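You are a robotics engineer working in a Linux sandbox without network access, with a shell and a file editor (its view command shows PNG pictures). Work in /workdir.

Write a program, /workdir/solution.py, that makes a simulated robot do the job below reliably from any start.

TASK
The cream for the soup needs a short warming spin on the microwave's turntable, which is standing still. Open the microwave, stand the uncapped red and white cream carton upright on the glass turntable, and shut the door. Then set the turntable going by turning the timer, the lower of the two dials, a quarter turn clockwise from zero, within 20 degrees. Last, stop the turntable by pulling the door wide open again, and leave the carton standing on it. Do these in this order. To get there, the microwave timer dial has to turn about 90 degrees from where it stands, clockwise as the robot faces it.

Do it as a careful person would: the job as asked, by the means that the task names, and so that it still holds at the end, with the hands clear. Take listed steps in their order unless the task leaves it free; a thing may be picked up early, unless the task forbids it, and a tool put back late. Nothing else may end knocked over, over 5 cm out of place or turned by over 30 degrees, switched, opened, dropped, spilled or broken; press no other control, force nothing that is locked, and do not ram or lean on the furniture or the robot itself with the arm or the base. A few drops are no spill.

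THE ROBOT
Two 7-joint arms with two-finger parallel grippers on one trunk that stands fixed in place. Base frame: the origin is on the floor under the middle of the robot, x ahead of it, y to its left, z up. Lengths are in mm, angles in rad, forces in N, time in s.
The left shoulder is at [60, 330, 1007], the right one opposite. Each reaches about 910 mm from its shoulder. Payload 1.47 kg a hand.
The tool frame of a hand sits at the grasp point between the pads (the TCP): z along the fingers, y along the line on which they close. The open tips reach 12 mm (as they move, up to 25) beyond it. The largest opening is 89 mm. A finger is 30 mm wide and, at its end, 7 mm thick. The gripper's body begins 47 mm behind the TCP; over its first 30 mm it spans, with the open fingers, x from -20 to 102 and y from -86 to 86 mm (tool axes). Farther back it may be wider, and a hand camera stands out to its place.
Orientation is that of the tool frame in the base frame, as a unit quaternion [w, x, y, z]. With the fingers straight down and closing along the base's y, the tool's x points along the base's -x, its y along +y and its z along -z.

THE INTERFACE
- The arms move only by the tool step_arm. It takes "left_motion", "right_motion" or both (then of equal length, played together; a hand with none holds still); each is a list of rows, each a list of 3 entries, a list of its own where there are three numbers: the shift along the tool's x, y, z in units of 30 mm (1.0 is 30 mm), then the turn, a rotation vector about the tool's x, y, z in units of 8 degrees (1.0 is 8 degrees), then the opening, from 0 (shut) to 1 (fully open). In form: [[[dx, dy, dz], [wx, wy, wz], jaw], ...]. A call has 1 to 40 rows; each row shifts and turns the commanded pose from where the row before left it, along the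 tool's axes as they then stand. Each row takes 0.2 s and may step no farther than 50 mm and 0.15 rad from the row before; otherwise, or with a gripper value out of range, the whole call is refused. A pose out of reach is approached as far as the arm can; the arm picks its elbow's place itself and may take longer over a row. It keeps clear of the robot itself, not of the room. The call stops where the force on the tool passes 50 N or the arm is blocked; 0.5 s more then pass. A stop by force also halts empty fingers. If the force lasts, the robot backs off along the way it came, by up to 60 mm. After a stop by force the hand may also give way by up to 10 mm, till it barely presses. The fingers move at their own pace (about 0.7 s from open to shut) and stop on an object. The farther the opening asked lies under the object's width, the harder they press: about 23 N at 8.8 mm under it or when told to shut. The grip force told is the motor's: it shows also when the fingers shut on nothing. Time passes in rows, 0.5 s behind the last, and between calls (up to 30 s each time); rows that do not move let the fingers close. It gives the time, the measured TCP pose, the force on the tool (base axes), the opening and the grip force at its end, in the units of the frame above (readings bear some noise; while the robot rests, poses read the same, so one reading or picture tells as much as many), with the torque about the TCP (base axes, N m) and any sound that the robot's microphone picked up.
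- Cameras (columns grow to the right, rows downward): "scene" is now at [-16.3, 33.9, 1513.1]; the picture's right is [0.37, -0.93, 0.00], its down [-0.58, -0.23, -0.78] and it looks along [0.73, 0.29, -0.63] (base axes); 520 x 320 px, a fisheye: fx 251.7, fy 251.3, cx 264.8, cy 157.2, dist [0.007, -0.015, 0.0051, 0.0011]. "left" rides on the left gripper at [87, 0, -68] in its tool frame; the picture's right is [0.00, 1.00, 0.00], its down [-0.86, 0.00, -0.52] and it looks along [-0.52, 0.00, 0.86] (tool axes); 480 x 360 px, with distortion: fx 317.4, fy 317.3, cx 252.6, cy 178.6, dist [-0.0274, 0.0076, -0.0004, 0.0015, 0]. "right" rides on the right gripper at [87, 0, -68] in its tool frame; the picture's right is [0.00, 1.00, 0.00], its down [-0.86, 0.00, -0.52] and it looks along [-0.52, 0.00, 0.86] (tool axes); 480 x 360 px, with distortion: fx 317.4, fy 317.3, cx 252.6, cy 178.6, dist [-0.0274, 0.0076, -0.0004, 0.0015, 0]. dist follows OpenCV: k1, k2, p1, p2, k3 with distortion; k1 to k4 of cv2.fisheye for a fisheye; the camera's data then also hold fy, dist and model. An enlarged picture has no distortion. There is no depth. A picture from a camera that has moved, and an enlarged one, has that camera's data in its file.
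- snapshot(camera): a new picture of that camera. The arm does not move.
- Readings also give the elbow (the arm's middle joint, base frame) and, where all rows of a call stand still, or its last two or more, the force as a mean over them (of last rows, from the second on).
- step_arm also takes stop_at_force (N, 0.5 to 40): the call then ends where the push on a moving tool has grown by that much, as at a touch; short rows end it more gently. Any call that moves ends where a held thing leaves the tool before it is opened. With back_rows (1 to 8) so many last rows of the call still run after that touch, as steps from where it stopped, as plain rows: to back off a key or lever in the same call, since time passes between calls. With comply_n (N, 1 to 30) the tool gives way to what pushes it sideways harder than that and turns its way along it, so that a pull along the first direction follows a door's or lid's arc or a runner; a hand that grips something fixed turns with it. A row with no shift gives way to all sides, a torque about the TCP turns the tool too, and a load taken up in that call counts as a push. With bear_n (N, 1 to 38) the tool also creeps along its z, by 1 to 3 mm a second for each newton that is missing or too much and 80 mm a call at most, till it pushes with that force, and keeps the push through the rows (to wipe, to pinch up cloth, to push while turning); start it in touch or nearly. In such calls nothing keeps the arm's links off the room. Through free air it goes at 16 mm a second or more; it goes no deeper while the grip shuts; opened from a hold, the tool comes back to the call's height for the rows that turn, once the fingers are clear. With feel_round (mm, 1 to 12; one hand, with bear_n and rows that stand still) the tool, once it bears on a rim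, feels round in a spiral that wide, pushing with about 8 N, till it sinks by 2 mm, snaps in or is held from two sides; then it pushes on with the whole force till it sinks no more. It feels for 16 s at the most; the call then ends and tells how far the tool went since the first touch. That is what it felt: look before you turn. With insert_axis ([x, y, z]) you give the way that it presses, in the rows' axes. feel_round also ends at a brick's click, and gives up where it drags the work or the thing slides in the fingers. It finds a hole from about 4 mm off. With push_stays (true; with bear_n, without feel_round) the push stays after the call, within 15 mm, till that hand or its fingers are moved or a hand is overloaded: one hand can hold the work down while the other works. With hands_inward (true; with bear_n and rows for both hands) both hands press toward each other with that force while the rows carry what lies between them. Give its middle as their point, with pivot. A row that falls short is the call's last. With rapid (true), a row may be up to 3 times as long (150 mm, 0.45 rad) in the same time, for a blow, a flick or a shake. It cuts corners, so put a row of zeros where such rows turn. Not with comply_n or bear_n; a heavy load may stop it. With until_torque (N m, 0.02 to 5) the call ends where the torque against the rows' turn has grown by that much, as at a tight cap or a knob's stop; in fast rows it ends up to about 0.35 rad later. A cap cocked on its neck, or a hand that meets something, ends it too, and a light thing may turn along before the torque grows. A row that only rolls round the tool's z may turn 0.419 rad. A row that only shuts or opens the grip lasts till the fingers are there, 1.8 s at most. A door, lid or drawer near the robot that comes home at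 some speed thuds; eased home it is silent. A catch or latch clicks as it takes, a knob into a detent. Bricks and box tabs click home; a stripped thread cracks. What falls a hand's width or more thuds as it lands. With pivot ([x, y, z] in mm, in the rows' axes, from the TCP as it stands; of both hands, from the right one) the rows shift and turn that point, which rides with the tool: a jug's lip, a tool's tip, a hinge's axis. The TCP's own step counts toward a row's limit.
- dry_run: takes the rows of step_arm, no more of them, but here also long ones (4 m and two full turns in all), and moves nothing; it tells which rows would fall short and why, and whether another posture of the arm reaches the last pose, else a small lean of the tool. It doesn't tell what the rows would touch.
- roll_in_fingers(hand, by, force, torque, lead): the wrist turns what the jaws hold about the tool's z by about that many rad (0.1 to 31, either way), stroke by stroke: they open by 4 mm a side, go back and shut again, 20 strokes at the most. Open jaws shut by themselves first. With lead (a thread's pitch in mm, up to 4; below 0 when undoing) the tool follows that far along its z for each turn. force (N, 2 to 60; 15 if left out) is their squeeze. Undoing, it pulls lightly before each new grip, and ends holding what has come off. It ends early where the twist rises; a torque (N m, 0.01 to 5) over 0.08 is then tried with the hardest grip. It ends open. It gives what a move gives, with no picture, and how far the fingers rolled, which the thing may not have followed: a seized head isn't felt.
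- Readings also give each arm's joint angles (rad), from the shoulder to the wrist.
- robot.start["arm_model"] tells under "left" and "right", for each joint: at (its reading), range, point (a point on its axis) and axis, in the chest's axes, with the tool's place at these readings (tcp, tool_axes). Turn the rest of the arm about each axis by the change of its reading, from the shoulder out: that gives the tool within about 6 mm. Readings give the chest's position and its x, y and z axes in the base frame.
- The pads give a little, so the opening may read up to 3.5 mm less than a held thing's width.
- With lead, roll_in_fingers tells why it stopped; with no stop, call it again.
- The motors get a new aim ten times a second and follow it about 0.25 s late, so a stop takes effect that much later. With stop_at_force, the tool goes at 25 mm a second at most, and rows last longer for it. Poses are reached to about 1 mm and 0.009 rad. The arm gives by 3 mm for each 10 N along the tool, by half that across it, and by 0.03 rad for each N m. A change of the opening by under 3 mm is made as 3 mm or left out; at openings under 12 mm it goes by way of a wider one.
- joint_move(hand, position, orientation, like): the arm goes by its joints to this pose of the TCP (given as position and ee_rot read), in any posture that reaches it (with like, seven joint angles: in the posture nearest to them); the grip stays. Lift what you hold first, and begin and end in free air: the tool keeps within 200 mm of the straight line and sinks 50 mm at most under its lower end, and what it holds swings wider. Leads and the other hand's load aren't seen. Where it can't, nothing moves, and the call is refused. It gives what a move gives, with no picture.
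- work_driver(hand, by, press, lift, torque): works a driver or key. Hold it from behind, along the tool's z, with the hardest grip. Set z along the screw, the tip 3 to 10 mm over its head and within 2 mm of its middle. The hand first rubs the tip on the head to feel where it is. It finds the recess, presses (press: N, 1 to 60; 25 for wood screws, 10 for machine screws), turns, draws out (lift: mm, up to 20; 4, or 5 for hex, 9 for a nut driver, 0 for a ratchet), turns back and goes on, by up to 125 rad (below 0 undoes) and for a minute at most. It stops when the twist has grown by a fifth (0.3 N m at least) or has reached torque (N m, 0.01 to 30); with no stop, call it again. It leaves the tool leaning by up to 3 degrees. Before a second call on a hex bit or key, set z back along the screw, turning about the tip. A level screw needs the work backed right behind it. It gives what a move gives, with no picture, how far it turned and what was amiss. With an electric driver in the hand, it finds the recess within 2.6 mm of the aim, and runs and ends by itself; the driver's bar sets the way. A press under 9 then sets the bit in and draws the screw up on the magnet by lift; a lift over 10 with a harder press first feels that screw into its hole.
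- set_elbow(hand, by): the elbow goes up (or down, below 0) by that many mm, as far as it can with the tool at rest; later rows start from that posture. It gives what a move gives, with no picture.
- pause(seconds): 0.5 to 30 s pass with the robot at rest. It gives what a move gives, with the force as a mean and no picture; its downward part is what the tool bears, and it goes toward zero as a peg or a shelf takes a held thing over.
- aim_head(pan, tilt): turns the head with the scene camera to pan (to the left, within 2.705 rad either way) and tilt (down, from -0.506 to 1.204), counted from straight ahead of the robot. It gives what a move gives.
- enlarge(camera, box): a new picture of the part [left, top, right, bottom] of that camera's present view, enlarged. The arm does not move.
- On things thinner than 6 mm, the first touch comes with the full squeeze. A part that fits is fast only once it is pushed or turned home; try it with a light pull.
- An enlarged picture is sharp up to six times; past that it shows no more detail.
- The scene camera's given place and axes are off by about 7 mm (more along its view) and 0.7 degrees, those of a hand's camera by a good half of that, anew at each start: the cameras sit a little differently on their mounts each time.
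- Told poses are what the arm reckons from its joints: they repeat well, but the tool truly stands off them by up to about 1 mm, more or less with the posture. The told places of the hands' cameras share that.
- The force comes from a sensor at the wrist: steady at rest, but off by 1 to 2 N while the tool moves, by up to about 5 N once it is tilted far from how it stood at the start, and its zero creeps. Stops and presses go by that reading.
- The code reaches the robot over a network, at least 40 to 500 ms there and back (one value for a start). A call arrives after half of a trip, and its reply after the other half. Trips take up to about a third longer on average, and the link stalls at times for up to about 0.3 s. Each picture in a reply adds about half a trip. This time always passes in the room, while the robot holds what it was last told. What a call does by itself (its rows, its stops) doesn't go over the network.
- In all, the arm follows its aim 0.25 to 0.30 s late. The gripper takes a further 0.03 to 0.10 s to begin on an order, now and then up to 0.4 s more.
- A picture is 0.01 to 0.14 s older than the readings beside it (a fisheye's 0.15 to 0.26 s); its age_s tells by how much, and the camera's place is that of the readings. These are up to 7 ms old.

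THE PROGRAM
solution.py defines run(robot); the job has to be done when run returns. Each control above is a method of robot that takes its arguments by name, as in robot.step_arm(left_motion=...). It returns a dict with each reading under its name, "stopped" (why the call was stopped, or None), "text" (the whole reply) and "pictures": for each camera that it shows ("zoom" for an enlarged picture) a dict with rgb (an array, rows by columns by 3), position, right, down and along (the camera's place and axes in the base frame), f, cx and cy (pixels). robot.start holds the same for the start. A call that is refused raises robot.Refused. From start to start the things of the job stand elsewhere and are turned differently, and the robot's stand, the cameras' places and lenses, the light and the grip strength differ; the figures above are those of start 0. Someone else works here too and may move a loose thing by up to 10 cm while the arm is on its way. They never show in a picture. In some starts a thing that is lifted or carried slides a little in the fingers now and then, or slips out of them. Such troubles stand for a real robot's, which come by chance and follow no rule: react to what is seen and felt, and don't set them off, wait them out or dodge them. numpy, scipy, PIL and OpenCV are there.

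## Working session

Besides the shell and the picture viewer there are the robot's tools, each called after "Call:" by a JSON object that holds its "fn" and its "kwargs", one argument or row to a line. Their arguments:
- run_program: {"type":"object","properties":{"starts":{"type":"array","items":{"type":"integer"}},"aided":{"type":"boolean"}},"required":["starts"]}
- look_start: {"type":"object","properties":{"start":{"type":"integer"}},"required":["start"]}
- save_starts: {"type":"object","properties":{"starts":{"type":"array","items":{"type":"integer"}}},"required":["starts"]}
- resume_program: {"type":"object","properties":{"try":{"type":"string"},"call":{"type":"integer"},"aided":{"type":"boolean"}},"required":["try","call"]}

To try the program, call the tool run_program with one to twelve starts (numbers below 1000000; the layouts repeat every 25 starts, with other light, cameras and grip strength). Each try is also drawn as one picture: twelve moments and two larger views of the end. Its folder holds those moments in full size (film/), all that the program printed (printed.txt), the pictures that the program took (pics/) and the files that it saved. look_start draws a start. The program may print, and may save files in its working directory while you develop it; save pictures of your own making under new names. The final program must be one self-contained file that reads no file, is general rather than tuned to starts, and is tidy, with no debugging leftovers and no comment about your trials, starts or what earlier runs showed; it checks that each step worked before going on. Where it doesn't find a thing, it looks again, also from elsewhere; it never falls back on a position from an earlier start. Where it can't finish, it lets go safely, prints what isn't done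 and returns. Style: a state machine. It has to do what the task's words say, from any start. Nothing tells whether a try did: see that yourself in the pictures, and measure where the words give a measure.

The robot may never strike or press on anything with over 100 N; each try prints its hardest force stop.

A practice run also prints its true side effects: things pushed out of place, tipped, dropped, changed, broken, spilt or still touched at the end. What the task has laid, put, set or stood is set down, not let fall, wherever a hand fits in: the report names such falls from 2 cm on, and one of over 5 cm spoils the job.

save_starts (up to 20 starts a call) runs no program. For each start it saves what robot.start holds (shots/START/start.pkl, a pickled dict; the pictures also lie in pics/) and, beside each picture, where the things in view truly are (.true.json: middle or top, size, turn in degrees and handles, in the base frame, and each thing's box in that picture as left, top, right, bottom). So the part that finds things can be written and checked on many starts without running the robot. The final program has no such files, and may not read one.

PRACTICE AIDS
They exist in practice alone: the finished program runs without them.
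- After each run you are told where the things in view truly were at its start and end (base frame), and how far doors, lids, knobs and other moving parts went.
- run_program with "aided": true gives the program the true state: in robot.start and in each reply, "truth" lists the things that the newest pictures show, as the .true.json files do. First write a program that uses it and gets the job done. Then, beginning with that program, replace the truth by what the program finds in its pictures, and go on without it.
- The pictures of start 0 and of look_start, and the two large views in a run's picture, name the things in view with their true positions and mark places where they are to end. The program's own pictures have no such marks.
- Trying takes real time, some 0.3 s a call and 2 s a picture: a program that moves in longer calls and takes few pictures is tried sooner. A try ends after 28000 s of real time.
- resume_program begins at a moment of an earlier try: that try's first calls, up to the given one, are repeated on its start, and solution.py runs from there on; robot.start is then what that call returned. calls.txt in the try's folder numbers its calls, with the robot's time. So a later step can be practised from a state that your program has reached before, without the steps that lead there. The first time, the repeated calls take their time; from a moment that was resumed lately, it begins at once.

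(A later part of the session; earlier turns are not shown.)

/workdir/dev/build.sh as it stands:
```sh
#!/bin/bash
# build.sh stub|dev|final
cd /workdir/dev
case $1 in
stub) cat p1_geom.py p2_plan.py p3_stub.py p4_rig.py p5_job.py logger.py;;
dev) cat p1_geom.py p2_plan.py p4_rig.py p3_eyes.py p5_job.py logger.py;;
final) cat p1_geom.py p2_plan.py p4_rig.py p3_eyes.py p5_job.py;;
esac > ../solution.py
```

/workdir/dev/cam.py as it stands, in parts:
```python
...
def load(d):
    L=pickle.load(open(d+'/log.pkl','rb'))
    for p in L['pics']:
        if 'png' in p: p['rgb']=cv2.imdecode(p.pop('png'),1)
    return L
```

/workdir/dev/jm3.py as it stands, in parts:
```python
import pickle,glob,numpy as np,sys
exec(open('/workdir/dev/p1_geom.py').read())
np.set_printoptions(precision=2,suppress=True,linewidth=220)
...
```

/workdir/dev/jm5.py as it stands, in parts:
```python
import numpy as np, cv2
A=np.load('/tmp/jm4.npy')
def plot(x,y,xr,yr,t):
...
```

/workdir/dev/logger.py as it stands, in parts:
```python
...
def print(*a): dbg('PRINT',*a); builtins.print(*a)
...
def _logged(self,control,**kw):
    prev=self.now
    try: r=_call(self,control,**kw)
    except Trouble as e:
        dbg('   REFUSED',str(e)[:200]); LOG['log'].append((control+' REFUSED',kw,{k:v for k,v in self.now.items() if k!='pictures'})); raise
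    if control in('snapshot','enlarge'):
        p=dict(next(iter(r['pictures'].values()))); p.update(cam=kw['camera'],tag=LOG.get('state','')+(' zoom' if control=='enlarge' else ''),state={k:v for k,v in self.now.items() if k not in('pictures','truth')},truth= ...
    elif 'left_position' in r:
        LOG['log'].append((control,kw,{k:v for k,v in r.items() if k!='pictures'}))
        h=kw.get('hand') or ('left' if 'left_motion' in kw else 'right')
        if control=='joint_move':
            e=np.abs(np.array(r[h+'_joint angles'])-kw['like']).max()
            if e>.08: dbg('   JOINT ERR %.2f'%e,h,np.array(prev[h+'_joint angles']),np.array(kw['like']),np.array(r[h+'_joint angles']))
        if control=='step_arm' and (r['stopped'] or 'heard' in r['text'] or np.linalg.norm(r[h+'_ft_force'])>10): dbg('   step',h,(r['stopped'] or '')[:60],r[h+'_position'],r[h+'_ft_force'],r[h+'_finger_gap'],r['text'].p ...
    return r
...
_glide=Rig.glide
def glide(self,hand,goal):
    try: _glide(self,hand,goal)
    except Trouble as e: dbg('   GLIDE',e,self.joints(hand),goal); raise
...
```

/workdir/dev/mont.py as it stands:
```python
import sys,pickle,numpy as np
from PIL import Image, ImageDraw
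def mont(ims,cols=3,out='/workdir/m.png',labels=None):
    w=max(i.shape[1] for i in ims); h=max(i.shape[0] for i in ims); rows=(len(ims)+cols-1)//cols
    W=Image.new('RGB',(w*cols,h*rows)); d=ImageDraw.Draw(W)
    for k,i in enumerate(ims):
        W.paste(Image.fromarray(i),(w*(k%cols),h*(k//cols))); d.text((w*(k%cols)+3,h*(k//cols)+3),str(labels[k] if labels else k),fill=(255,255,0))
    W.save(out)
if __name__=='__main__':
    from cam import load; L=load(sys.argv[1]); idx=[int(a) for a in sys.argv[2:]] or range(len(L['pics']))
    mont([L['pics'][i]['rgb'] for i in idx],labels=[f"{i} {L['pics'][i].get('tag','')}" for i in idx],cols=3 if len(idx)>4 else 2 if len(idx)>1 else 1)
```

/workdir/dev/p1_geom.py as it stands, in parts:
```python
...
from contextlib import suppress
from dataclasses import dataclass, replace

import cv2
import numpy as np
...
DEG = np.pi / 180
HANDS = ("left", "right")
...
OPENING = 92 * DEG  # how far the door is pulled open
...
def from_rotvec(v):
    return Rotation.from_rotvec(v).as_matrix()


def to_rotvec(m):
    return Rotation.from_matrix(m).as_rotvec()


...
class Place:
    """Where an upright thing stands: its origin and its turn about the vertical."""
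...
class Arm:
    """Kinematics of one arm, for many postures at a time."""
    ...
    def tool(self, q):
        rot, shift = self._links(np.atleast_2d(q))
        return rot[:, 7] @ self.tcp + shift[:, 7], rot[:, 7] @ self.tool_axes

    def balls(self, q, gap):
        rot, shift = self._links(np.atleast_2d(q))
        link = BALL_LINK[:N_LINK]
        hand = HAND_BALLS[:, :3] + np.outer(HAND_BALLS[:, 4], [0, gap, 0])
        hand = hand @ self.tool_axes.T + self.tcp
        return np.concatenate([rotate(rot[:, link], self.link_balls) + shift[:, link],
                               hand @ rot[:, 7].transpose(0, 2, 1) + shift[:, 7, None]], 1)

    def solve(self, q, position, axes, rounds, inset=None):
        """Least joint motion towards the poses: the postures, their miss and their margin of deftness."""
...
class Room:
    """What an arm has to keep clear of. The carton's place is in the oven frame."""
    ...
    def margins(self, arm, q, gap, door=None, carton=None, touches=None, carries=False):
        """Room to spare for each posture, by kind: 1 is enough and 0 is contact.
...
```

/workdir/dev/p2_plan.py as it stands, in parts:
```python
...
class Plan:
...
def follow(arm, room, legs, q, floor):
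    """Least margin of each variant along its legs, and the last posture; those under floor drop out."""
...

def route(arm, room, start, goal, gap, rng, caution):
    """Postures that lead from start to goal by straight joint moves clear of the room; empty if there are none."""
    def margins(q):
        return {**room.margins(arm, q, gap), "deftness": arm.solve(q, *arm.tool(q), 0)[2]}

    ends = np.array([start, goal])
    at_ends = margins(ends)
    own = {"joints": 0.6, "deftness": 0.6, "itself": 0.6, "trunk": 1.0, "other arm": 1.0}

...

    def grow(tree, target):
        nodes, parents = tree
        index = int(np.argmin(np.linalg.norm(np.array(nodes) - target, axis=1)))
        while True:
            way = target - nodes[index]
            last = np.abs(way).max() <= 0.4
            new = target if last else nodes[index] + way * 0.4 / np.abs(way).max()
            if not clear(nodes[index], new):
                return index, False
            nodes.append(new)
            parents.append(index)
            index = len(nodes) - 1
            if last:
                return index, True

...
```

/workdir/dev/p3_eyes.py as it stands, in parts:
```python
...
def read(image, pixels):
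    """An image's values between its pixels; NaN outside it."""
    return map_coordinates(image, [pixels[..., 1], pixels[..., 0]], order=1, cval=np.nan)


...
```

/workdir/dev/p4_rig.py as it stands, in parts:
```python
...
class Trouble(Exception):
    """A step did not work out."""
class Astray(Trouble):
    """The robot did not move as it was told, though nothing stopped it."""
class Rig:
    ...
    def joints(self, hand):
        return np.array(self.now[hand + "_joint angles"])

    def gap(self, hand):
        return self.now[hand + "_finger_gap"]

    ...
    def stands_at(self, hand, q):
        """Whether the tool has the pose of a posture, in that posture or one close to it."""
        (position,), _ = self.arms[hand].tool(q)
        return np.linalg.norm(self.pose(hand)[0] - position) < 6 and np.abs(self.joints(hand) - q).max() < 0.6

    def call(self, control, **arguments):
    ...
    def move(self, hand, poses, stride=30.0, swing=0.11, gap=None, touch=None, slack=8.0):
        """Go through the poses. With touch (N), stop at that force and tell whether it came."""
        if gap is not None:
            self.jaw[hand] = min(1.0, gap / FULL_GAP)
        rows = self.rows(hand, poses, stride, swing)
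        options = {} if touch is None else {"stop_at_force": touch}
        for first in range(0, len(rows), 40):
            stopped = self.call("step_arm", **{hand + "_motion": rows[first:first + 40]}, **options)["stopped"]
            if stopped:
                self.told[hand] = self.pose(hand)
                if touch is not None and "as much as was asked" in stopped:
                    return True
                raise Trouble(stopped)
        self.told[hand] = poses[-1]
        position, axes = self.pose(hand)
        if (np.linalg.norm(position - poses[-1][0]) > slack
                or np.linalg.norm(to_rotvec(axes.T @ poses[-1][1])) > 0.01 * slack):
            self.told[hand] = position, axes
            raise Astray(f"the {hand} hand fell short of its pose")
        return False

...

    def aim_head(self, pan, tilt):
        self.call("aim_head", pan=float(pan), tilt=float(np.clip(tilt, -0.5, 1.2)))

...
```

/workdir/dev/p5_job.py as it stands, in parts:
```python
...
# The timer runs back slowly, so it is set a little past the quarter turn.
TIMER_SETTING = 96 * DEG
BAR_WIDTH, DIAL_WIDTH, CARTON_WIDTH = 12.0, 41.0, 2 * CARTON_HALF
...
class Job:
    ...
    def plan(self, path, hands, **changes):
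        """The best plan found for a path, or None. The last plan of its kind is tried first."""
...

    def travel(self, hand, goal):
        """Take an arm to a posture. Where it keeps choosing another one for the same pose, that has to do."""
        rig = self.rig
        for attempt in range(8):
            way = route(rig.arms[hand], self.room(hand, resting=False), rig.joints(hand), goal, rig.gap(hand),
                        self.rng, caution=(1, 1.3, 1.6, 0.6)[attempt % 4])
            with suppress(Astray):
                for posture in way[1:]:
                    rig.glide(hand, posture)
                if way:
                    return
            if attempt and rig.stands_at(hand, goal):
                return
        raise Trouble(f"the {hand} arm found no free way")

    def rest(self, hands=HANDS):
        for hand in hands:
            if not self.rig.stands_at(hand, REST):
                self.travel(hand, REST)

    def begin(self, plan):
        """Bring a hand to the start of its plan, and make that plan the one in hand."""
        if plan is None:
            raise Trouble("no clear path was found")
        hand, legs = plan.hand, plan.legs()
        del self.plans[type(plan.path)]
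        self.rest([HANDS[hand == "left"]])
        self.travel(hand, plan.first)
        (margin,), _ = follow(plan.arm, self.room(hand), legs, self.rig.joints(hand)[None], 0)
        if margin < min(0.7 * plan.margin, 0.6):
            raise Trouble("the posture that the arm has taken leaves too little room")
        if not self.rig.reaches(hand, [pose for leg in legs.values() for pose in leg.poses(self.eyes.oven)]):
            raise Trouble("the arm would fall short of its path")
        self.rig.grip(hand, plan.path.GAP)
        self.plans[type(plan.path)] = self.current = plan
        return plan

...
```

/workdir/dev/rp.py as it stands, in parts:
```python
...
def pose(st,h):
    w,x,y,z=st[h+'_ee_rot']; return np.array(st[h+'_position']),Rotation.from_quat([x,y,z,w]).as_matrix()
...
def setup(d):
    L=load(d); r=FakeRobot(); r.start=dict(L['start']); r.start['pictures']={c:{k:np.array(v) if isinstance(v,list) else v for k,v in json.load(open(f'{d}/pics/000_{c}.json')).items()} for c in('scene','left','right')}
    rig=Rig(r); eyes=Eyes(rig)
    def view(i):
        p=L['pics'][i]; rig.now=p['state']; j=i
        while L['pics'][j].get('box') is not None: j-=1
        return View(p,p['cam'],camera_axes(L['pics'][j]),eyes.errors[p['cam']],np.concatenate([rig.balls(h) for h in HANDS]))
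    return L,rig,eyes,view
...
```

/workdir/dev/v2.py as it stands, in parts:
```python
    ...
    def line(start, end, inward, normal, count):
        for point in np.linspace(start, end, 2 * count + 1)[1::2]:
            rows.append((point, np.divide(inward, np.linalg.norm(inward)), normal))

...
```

View /workdir/m.png

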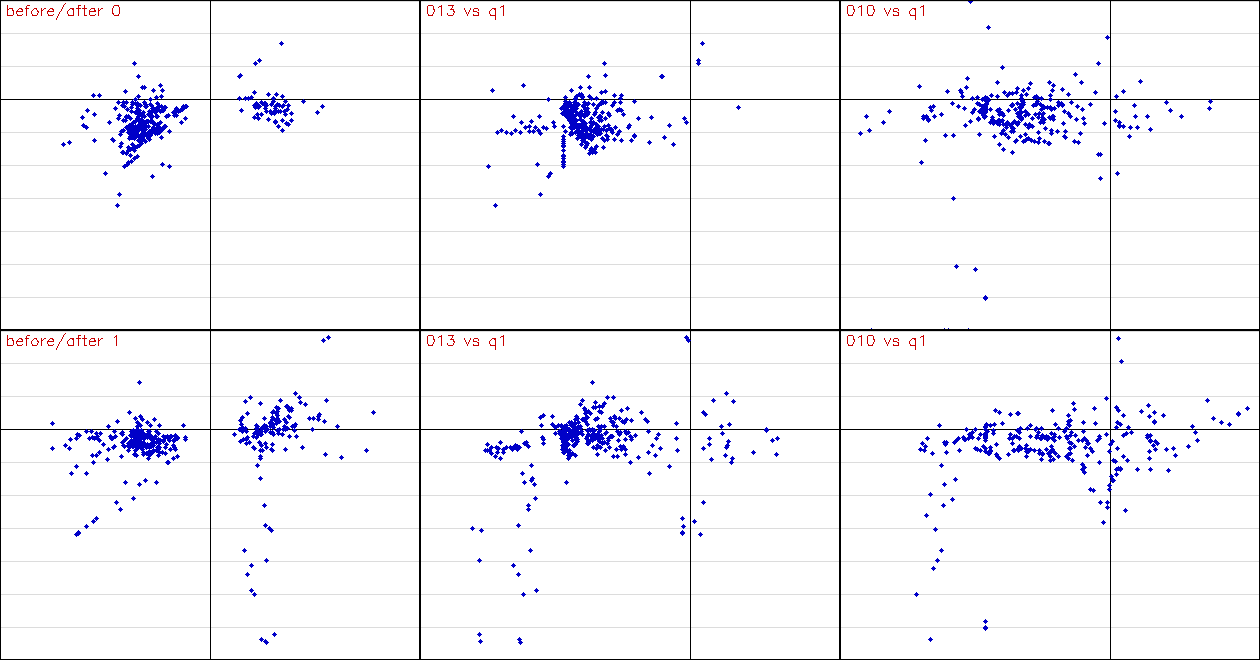

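```bash
cd /workdir; cat > dev/jm6.py <<'E'
exec(open('/workdir/dev/rp.py').read())
rows=[]
for d in sorted(glob.glob('runs/'+sys.argv[1])):
    L=pickle.load(open(d+'/log.pkl','rb')); arms={h:Arm(L['start'],h) for h in HANDS}; prev=L['start']
    for c,kw,r in L['log']:
        if c=='step_arm' and not r['stopped']:
            h='left' if 'left_motion' in kw else 'right'; a=arms[h]; q=np.array([prev[h+'_joint angles']]); P,R=a.tool(q); P,R=P[0],R[0]; M=kw[h+'_motion']
            if len(M)>2:
                for s,w,_ in M:
                    P=P+R@np.array(s)*30; R=R@from_rotvec(np.array(w)*8*DEG); q=a.solve(q,P[None],R[None],3)[0]
                act=np.array(r[h+'_joint angles']); e=np.abs(act-q[0]).max(); b=np.linalg.norm(a.balls(q,0)-a.balls(act,0),axis=2).max()
                rows.append((e,b,len(M),(r['clock']-prev['clock'])))
                if e>.12: print(d[5:],'%.0f'%r['clock'],h,len(M),'%.2f %.0f'%(e,b),np.array(prev[h+'_joint angles']),q[0],act)
        prev=r
A=np.array(rows); print(len(A),np.percentile(A[:,0],[50,90,99]),np.percentile(A[:,1],[50,90,99]))
E
python dev/jm6.py '013_start*'; grep -n "fell short" -B6 -A3 runs/013_start21/debug.txt | cut -c1-200
```

```text
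013_start18 293 right 5 0.13 9 [ 1.1   0.06 -0.43  2.46 -1.96  1.31 -2.2 ] [ 1.03  0.21 -0.48  2.28 -2.01  1.19 -2.19] [ 0.91  0.2  -0.34  2.29 -2.02  1.22 -2.2 ]
013_start9 285 right 16 0.18 27 [ 1.16  0.04 -0.84  2.41 -2.21  1.   -1.96] [ 1.48 -0.4  -1.44  2.24 -2.68  0.22 -0.55] [ 1.48 -0.49 -1.44  2.27 -2.58  0.27 -0.73]
800 [0.01 0.03 0.08] [2.24 4.88 8.89]
96- 254.2     plan #39 DoorPath left m1.40 [ 47. -28. 160.  -5.   0.  -8.]
97- 254.2     route #39 left 2
98- 283.2    step left stopped in row 14 (left hand): the force on the tool changed [562.6, -109.1, 1070.0] [-2.2, -0.6, 0.0] 11.6 : click
99-stopped in row 14 (left hand): t
100- 286.3 == check
101- 286.3     route #39 left 4
102: 293.9    GLIDE the left hand fell short of its pose [ 0.97 -0.83 -0.46  1.39 -0.53  2.45 -2.19] [ 1.03 -0.83 -0.47  1.37 -0.56  2.46 -2.19]
103- 293.9     route #39 left 2
104- 297.0     door_scores #41 0 0.87
105- 297.0 == set_timer
```

```bash
cd /workdir; python - <<'E'
exec(open('/workdir/dev/rp.py').read())
L=pickle.load(open('runs/013_start21/log.pkl','rb')); a=Arm(L['start'],'left')
for c,kw,r in L['log']:
    if 286<r['clock']<297:
        print(c,r['clock'],len(kw.get('left_motion',[])),r['left_position'],r['left_ee_rot'],r['left_joint angles'],'|',r['text'].partition('clock')[0][:300])
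        if c=='step_arm': print('   ',np.array([[*s,*w] for s,w,_ in kw['left_motion']])[[0,-1]].round(2).tolist())
print(a.tool(np.array([1.03, -0.83, -0.47, 1.37, -0.56, 2.46, -2.19])))
E
```

```text
step_arm 286.3 4 [499.2, -103.5, 1072.4] [0.014, 0.93, -0.035, 0.366] [-0.967, -0.827, 1.524, 1.848, 0.536, 0.714, 0.449] | 
    [[-0.38, 0.03, -0.37, 0.06, 0.02, -0.06], [-0.4, -0.0, -0.37, -0.0, -0.0, 0.0]]
step_arm 288.6 7 [350.2, 32.9, 1177.5] [-0.17, 0.893, -0.366, 0.197] [-0.326, -0.726, 0.906, 1.888, 0.161, 1.379, -0.239] | 
    [[-0.1, -0.26, -1.1, 0.2, -0.19, 0.84], [-0.92, -0.5, -0.41, -0.06, -0.43, 0.74]]
step_arm 290.8 7 [131.0, 239.6, 1183.1] [-0.09, 0.811, -0.573, -0.073] [0.18, -1.016, 0.307, 2.056, 0.056, 2.171, -0.869] | 
    [[-1.32, -0.11, -0.44, -0.08, -0.49, 0.4], [-1.29, 0.59, 0.26, -0.64, -0.12, 0.71]]
step_arm 293.9 12 [219.8, 478.9, 1300.6] [0.001, -0.353, 0.935, -0.005] [0.967, -0.831, -0.456, 1.389, -0.527, 2.449, -2.194] | 
    [[-0.57, 0.0, -0.55, 0.18, 0.23, 0.76], [-0.74, 0.12, 0.03, -0.05, 0.16, 0.57]]
step_arm 294.9 1 [228.2, 482.1, 1300.4] [0.003, -0.345, 0.939, 0.0] [0.986, -0.819, -0.471, 1.381, -0.55, 2.442, -2.222] | 
    [[-0.3, -0.11, -0.01, -0.04, -0.02, 0.11], [-0.3, -0.11, -0.01, -0.04, -0.02, 0.11]]
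joint_move 295.8 0 [228.0, 482.3, 1300.5] [0.004, -0.346, 0.938, 0.0] [1.012, -0.829, -0.466, 1.379, -0.559, 2.452, -2.203] | 
(array([[ 228.74,  482.22, 1300.89]]), array([[[-0.76, -0.65,  0.  ],
        [-0.65,  0.76, -0.  ],
        [-0.  , -0.  , -1.  ]]]))
```

```bash
cd /workdir; cat > dev/jm7.py <<'E'
exec(open('/workdir/dev/rp.py').read())
res={}
for hyp in ('measured','requested','fkjoints'):
  out=[]
  for d in sorted(glob.glob('runs/'+sys.argv[1])):
    L=pickle.load(open(d+'/log.pkl','rb')); told={h:pose(L['start'],h) for h in HANDS}; dist={h:0 for h in HANDS}; src={h:'start' for h in HANDS}; arms={h:Arm(L['start'],h) for h in HANDS}
    for c,kw,r in L['log']:
        if c=='joint_move':
            h=kw['hand']; w,x,y,z=kw['orientation']; dist[h]=0; src[h]='jm'
            told[h]=pose(r,h) if hyp=='measured' else (np.array(kw['position']),Rotation.from_quat([x,y,z,w]).as_matrix()) if hyp=='requested' else tuple(v[0] for v in arms[h].tool(np.array(r[h+'_joint angles'])))
            org=told[h][0]
        if c=='step_arm':
            h='left' if 'left_motion' in kw else 'right'; P,R=told[h]; P0=P
            if r['stopped']: told[h]=pose(r,h); src[h]='stop'; continue
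            for s,w,_ in kw[h+'_motion']: P=P+R@np.array(s)*30; R=R@from_rotvec(np.array(w)*8*DEG)
            told[h]=P,R; pm,rm=pose(r,h)
            if np.linalg.norm(r[h+'_ft_force'])<5 and r[h+'_finger_force']<5 or 50<r[h+'_finger_gap']<58: out.append((src[h]=='jm',np.linalg.norm(pm-P),np.linalg.norm(to_rotvec(R.T@rm))*100,len(kw[h+'_motion']),*(pm-P)))
  A=np.array(out)
  for k in (0,1):
    B=A[A[:,0]==k]; print(hyp,'after jm' if k else 'other',len(B),np.percentile(B[:,1],[50,90,99]),np.percentile(B[:,2],[50,90,99]),B[:,4:].mean(0))
E
python dev/jm7.py '013_start*'
```

```text
measured other 171 [0.79 2.37 7.91] [0.41 1.06 1.8 ] [-0.3   0.09 -0.22]
measured after jm 1130 [0.79 1.47 2.91] [0.51 0.85 1.19] [-0.02  0.01 -0.09]
requested other 171 [0.79 2.37 7.91] [0.41 1.06 1.8 ] [-0.3   0.09 -0.22]
requested after jm 1130 [0.61 1.05 2.03] [0.41 0.67 0.94] [-0.07 -0.03 -0.08]
fkjoints other 171 [0.79 2.37 7.91] [0.41 1.06 1.8 ] [-0.3   0.09 -0.22]
fkjoints after jm 1130 [0.93 1.75 3.25] [0.52 0.86 1.19] [-0.02  0.   -0.04]
```

```bash
cd /workdir; python - <<'E'
exec(open('/workdir/dev/rp.py').read())
A=np.load('/tmp/jm4.npy'); L=pickle.load(open('runs/013_start21/log.pkl','rb')); arms=[Arm(L['start'],h) for h in ('right','left')]
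ims=[]
for l in (0,1):
    B=A[A[:,1]==l]; q=B[:,10:]; b=arms[l].balls(q,89); el=(b[:,9]+b[:,10])/2; P,R=arms[l].tool(q); bad=B[:,9]>45
    print('left' if l else 'right'); print(np.c_[B[bad][:,[0,3,9]],el[bad],P[bad]].round(1))
    row=[]
    for i,j in ((1,0),(1,2),(0,2)):
        im=np.full((400,400,3),255,np.uint8); o=np.array([60,330*(1 if l else -1),1007])
        for k in np.argsort(bad):
            e=el[k]-o; cv2.circle(im,(int(200+e[i]*.6),int(200-e[j]*.6)),2,(0,0,255) if bad[k] else (200,120,0),-1)
        cv2.line(im,(200,0),(200,400),(0,0,0)); cv2.line(im,(0,200),(400,200),(0,0,0)); cv2.putText(im,'xyz'[i]+' right, '+'xyz'[j]+' up',(5,15),0,.5,(0,0,0)); row.append(im)
    ims.append(np.hstack(row))
cv2.imwrite('m.png',np.vstack(ims))
E
```

```text
right
[[  10.    -0.6   93.4  -12.6 -503.5 1237.7  228.7 -482.2 1300.9]
 [  10.    -0.3   51.1  -74.6 -523.  1189.3  245.3 -613.2 1213.8]
 [  10.    -0.8  129.  -178.9 -350.8 1183.4  336.2 -372.3 1460.4]
 [  10.    -1.   198.9 -236.2 -350.3 1027.7  201.7 -717.6 1165. ]
 [  10.    -0.5   92.  -175.9 -316.9 1188.1  306.4 -606.7 1308.2]
 [  10.     0.6  101.5 -138.  -400.8 1217.7  225.5 -739.7 1378.9]
 [  10.    -2.3  342.7 -178.  -348.6 1184.8  171.3 -747.7 1397.4]
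 [  10.    -0.5   78.8 -117.8 -457.1 1209.1  222.  -887.6 1242.5]
 [  10.    -1.9  291.8 -129.4 -423.3 1216.9  314.6 -656.8 1404.2]
 [  10.    -0.6   93.6  -12.6 -503.5 1237.7  228.7 -482.2 1300.9]
 [  13.    -0.3   64.    27.4 -607.1 1110.6  570.2 -441.2 1121.1]
 [  13.    -0.3   48.3   -4.6 -552.6 1193.7  489.9 -567.4 1199. ]]
left
[[  10.    -0.6   90.   -12.6  503.6 1237.7  228.7  482.2 1300.9]
 [  10.    -0.4   68.7  -28.3  564.6 1167.5  317.4  449.2 1175. ]
 [  10.    -0.6   93.5  -12.6  503.6 1237.7  228.7  482.2 1300.9]
 [  10.    -0.6   94.3  -12.6  503.6 1237.7  228.7  482.2 1300.9]
 [  10.    -0.4   79.3  -30.3  572.8 1153.6  312.9  456.3 1174.4]
 [  10.    -0.5   97.3    1.7  598.8 1120.8  361.   356.6 1130.8]
 [  10.    -0.3   49.8  -15.9  583.3 1143.6  295.2  455.5 1175.9]
 [  10.    -0.3   57.   -15.4  575.2 1158.   316.9  453.1 1179. ]
 [  10.    -0.4   74.8  -25.9  569.6 1161.3  315.   451.4 1178.7]
 [  10.    -0.6   92.7  -12.6  503.6 1237.7  228.7  482.2 1300.9]
 [  10.    -0.6  120.   -25.4  577.1 1149.3  294.1  451.1 1177. ]
 [  13.    -0.4   67.   -35.9  548.3 1185.2  290.   434.5 1203.2]
 [  13.    -0.4   77.7    2.9  610.4 1089.   358.4  299.  1095.2]
 [  13.    -0.2   45.5  -16.9  560.5 1178.9  340.8  388.7 1178.7]
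 [  13.    -0.3   59.3   23.5  617.6 1074.4  363.5  301.1 1095.9]
 [  13.    -0.3   56.1  -17.7  572.7 1160.8  351.3  392.1 1157.3]
 [  13.    -0.6  116.1  -14.4  571.  1165.   309.   464.1 1192.8]
 [  13.    -0.6  124.    -5.9  608.4 1089.2  340.2  395.3 1112.3]
 [  13.    -0.5   86.9  -15.3  550.3 1192.5  315.4  436.3 1207. ]
 [  13.    -0.6  128.7   -3.6  608.7 1089.8  344.4  386.2 1108.8]
 [  13.    -0.5   91.2  -24.2  563.5 1171.2  293.2  456.5 1188.2]
 [  13.    -0.3   62.8  -31.9  599.1 1095.   308.9  342.1 1107.4]
 [  13.    -0.6  116.7  -11.7  570.6 1167.   311.   462.6 1194.1]
 [  13.    -0.4   82.   -21.6  570.7 1161.9  316.5  450.7 1179.2]
 [  13.    -0.4   77.1   -2.7  581.4 1153.6  352.6  390.4 1162.5]]
```

View /workdir/m.png

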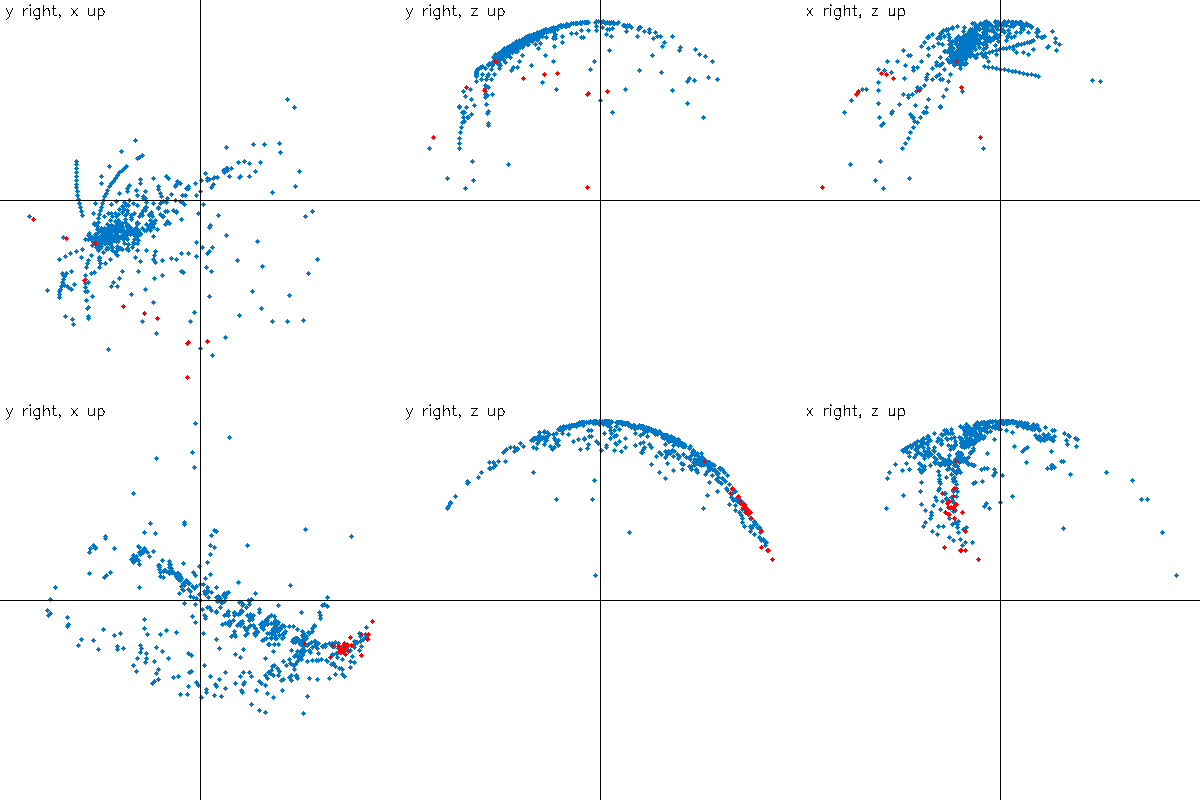

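```bash
cd /workdir; cat > dev/ed.py <<'E'
def edit(p,*pairs):
    p='/workdir/dev/'+p; s=open(p).read()
    for a,b in pairs:
        assert s.count(a)==1,(p,a,s.count(a)); s=s.replace(a,b)
    open(p,'w').write(s)
def span(p,a,b,new):
    p='/workdir/dev/'+p; s=open(p).read(); i=s.index(a); j=s.index(b,i); open(p,'w').write(s[:i]+new+s[j:])
E
python - <<'E'
exec(open('/workdir/dev/ed.py').read())
span('p2_plan.py','def route(','    def grow(','''def freedom(arm, room, gap, caution, q):
    """The margins of postures on the way between two paths, as shares of those wanted: (n, kinds)."""
    found = {**room.margins(arm, q, gap), "deftness": arm.solve(q, *arm.tool(q), 0)[2]}
    own = {"joints": 0.6, "deftness": 0.6, "itself": 0.6, "trunk": 1.0, "other arm": 1.0}
    return np.stack([found[kind] / (caution * own[kind] if kind in own else 1.8) for kind in found], 1)


def route(arm, free, start, goal, rng):
    """Postures that lead from start to goal by straight and free joint moves; none if there is no way."""
    ends = np.array([start, goal])
    at_ends = free(ends)

    def clear(a, b):
        q = np.linspace(a, b, int(np.abs(b - a).max() / 0.04) + 2)
        away = np.abs(q[:, None] - ends).max(2, keepdims=True)
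        return (free(q) >= np.minimum(1, (at_ends - 0.12 + 2 * away).min(1))).all()

''')
span('p4_rig.py','    def glide(','    def aim_head','''    def glide(self, hand, start, goal, free):
        """Lead the tool along a straight joint move, and put the elbow right wherever it would stray."""
        arm, q, poses = self.arms[hand], self.joints(hand)[None], []
        positions, axes = arm.tool(np.linspace(start, goal, 41))
        shifts = np.linalg.norm(np.diff(positions, axis=0), axis=1)
        spins = np.linalg.norm(to_rotvec(axes[:-1].transpose(0, 2, 1) @ axes[1:]), axis=1)
        count = int(max(40 * shifts.max() / 46, 40 * spins.max() / 0.14, np.abs(goal - start).max() / 0.2)) + 1
        line = np.linspace(start, goal, count + 1)
        for before, wanted, least in zip(line, line[1:], np.minimum(0.6, free(line[1:]) - 0.25)):
            (position,), (axes,) = pose = arm.tool(wanted)
            q = arm.solve(q, *pose, 3)[0]
            if np.abs(q - wanted).max() > 0.5 or (free(q) < least).any():
                self.move(hand, poses, stride=48, swing=0.145, slack=15)
                self.take_posture(hand, before)
                q, poses = arm.solve(self.joints(hand)[None], *pose, 3)[0], []
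            poses.append((position, axes))
        self.move(hand, poses, stride=48, swing=0.145, slack=15)

    def take_posture(self, hand, q):
        """Swing the elbow to a posture while the tool stays at its told pose."""
        position, axes = self.told[hand]
        x, y, z, w = Rotation.from_matrix(axes).as_quat().tolist()
        reply = self.call("joint_move", hand=hand, position=position.tolist(), orientation=[w, x, y, z],
                          like=q.tolist())
        if reply["stopped"]:
            self.told[hand] = self.pose(hand)
            raise Trouble(reply["stopped"])
        if np.abs(self.joints(hand) - q).max() > 0.2:
            raise Astray(f"the {hand} arm took another posture")

''')
edit('p4_rig.py',('''        self.told[hand] = poses[-1]
        position, axes = self.pose(hand)
        if (np.linalg.norm(position - poses[-1][0]) > slack
                or np.linalg.norm(to_rotvec(axes.T @ poses[-1][1])) > 0.01 * slack):
''','''        if poses:
            self.told[hand] = poses[-1]
        (position, axes), (told_position, told_axes) = self.pose(hand), self.told[hand]
        if (np.linalg.norm(position - told_position) > slack
                or np.linalg.norm(to_rotvec(axes.T @ told_axes)) > 0.01 * slack):
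'''))
span('p5_job.py','    def travel(','    def rest(','''    def travel(self, hand, goal):
        """Take an arm to a posture. Where it chooses a similar one for the same pose, that has to do."""
        rig = self.rig
        for caution in (1, 1, 1.3, 1.6, 0.6, 1, 1.3, 0.6):
            free = partial(freedom, rig.arms[hand], self.room(hand, resting=False), rig.gap(hand), caution)
            way = route(rig.arms[hand], free, rig.joints(hand), goal, self.rng)
            with suppress(Astray):
                for piece in zip(way, way[1:]):
                    rig.glide(hand, *piece, free)
                if way:
                    rig.take_posture(hand, goal)
            if rig.stands_at(hand, goal):
                return
        raise Trouble(f"the {hand} arm found no free way")

''')
edit('p5_job.py',('follow(plan.arm, self.room(hand), legs','follow(plan.arm, self.room(hand, resting=False), legs'),
 ('TIMER_SETTING = 96 * DEG','TIMER_SETTING = 98 * DEG'))
edit('p1_geom.py',('from dataclasses import dataclass, replace\n','from dataclasses import dataclass, replace\nfrom functools import partial\n'))
edit('logger.py',('def glide(self,hand,goal):\n    try: _glide(self,hand,goal)','def glide(self,hand,start,goal,free):\n    try: _glide(self,hand,start,goal,free)'),("if e>.08","if e>.15"))
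E
cat > dev/rt.py <<'E'
# offline: routes for the travels of logged runs
exec(open('/workdir/dev/rp.py').read())
import time
rng=np.random.default_rng(0); tot=[]
for d in sorted(glob.glob('runs/'+sys.argv[1])):
    L,rig,eyes,view=setup(d); oven=Place(*L['oven_est']); out=[]
    seqs=[]; prev=L['start']; cur=None
    for c,kw,r in L['log']:
        if c=='joint_move':
            h=kw['hand']
            if cur is None or cur[0]!=h: cur=[h,np.array(prev[h+'_joint angles']),None,prev]; seqs.append(cur)
            cur[2]=np.array(kw['like'])
        elif 'REFUSED' not in c: cur=None
        prev=r
    txt=open(d+'/debug.txt').read().split('\n'); ev=[(float(l.split()[0]),l.split()[2]) for l in txt if '==' in l]
    for h,a,b,st in seqs:
        t=st['clock']; door=0
        for (t0,n),(t1,_) in zip(ev,ev[1:]):
            if t1<=t+.1 and n=='open_door': door=OPENING
            if t1<=t+.1 and n=='shut_door': door=0
        rig.now=dict(st); o=HANDS[h=='left']; arm=rig.arms[h]
        room=Room(oven if t>9 else None,door,None,rig.balls(o)); t0=time.time()
        free=partial(freedom,arm,room,rig.gap(h),1)
        way=route(arm,free,a,b,rng); t0=time.time()-t0
        n=[0,0]
        def mv(hand,poses,**k):
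            n[0]+=len(poses); q=rig.joints(h)[None]
            for p,r in poses: q=arm.solve(q,p[None],r[None],3)[0]
            rig.now[hand+'_joint angles']=q[0]
        def tp(hand,q): n[1]+=1; rig.now[hand+'_joint angles']=q
        rig.move=mv; rig.take_posture=tp
        for p in zip(way,way[1:]): rig.glide(h,*p,free)
        out.append('%s%d/%d/%d'%(h[0],len(way),*n)); tot.append([*n,t0,len(way)])
    print(d[9:],' '.join(out))
print(np.mean(tot,0),np.max(tot,0),np.min(tot,0))
E
python dev/rt.py '010_start*'
```

```text
start1 l2/8/0 r2/9/0 r2/12/0 r2/16/0 l2/16/0 l2/22/0 l2/25/0 l2/10/0 r2/34/0 r2/42/0 l2/12/0 l2/31/1 r2/22/0 r3/20/0 l2/27/0 l2/10/0
start10 l2/8/1 r2/9/0 r2/11/0 r2/14/0 l2/12/1 l2/12/1 l2/10/1 l2/16/0 l2/14/0 l2/17/0 l2/27/0 l2/10/0 r2/30/2 r3/38/1 l2/13/0 l3/31/2 r2/22/0 r3/33/0 l3/25/2 l2/13/0
start12 l2/13/0 r3/41/0 r2/7/0 r2/7/0 l2/19/0 l2/24/0 l2/1/0 l2/29/0 l3/31/4 r3/35/2 r3/45/0 l3/29/3 l2/28/0 r3/54/1 r3/55/0 l2/28/0 l3/26/4
start15 l2/10/0 r2/8/0 r2/11/0 r2/13/0
start19 l2/12/0 r2/6/0 r2/7/0 r2/7/0 l2/17/0 l3/26/0 r2/8/0 r3/19/1 r2/29/3 r3/30/3 r3/18/0 r2/8/0 r3/40/3 r4/33/1 r2/8/0 r3/17/0
start2 l2/8/0 r2/9/0 r2/13/0 r2/16/0 l2/16/0 l2/20/0 l2/26/0 l2/10/0 r2/32/2 r2/39/0 l2/11/0 l2/30/1 r2/22/0 r3/37/0 l2/26/0 l2/10/0
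start20 l2/13/1 r3/42/0 r2/7/0 r2/7/0 l2/19/0 l2/19/0 l2/18/0 l3/29/0 r2/8/0 r3/17/1 r2/27/2 r3/30/2 r3/17/0 r2/8/0 r3/43/3 r3/49/0 r2/8/0 r3/19/0
start4 l2/10/1 r2/8/0 r2/11/0 r2/13/0 l2/16/0 l2/19/0 l2/32/1 l3/34/4 r2/33/2 r2/40/0 l2/12/0 l2/29/0 r2/22/0 r3/40/0 l2/26/0 l2/12/0
start5 l2/10/0 r2/7/0 r2/10/0 r2/13/0 l2/17/0 l2/19/0 l2/25/0 l2/12/0 r2/33/1 r2/41/0 l2/12/0 l2/28/0 r2/22/0 r3/32/0 l2/24/0 l2/11/0
start6 l2/8/0 r2/8/0 r2/12/0 r2/15/0 l2/18/0 l2/18/0 l2/18/0 l2/23/0 l2/25/0 l2/9/0 r2/31/2 r4/34/1 l2/10/0 l2/29/0 r2/21/0 r3/25/0 l2/26/0 l2/9/0
start7 l2/9/0 r2/10/1 r2/13/0 r2/16/0 l2/17/0 l2/19/0 l2/24/0 l2/9/0 r2/33/1 r2/41/0 l2/11/0 l2/30/1 r2/22/0 r3/27/0 l2/27/0 l2/10/0
start8 l2/8/0 r2/10/0 r2/12/0 r2/15/0 l2/11/2 l2/18/1 l2/25/0 l2/9/0 r2/32/1 r2/40/0 l2/10/0 l2/29/0 r2/21/0 r3/23/0 l2/25/0 l2/9/0
[20.17  0.36  0.02  2.2 ] [55.    4.    0.32  4.  ] [1. 0. 0. 2.]
```

```bash
cd /workdir; dev/build.sh dev; python -c "import ast;ast.parse(open('solution.py').read())"
```

```text
(no output)
```

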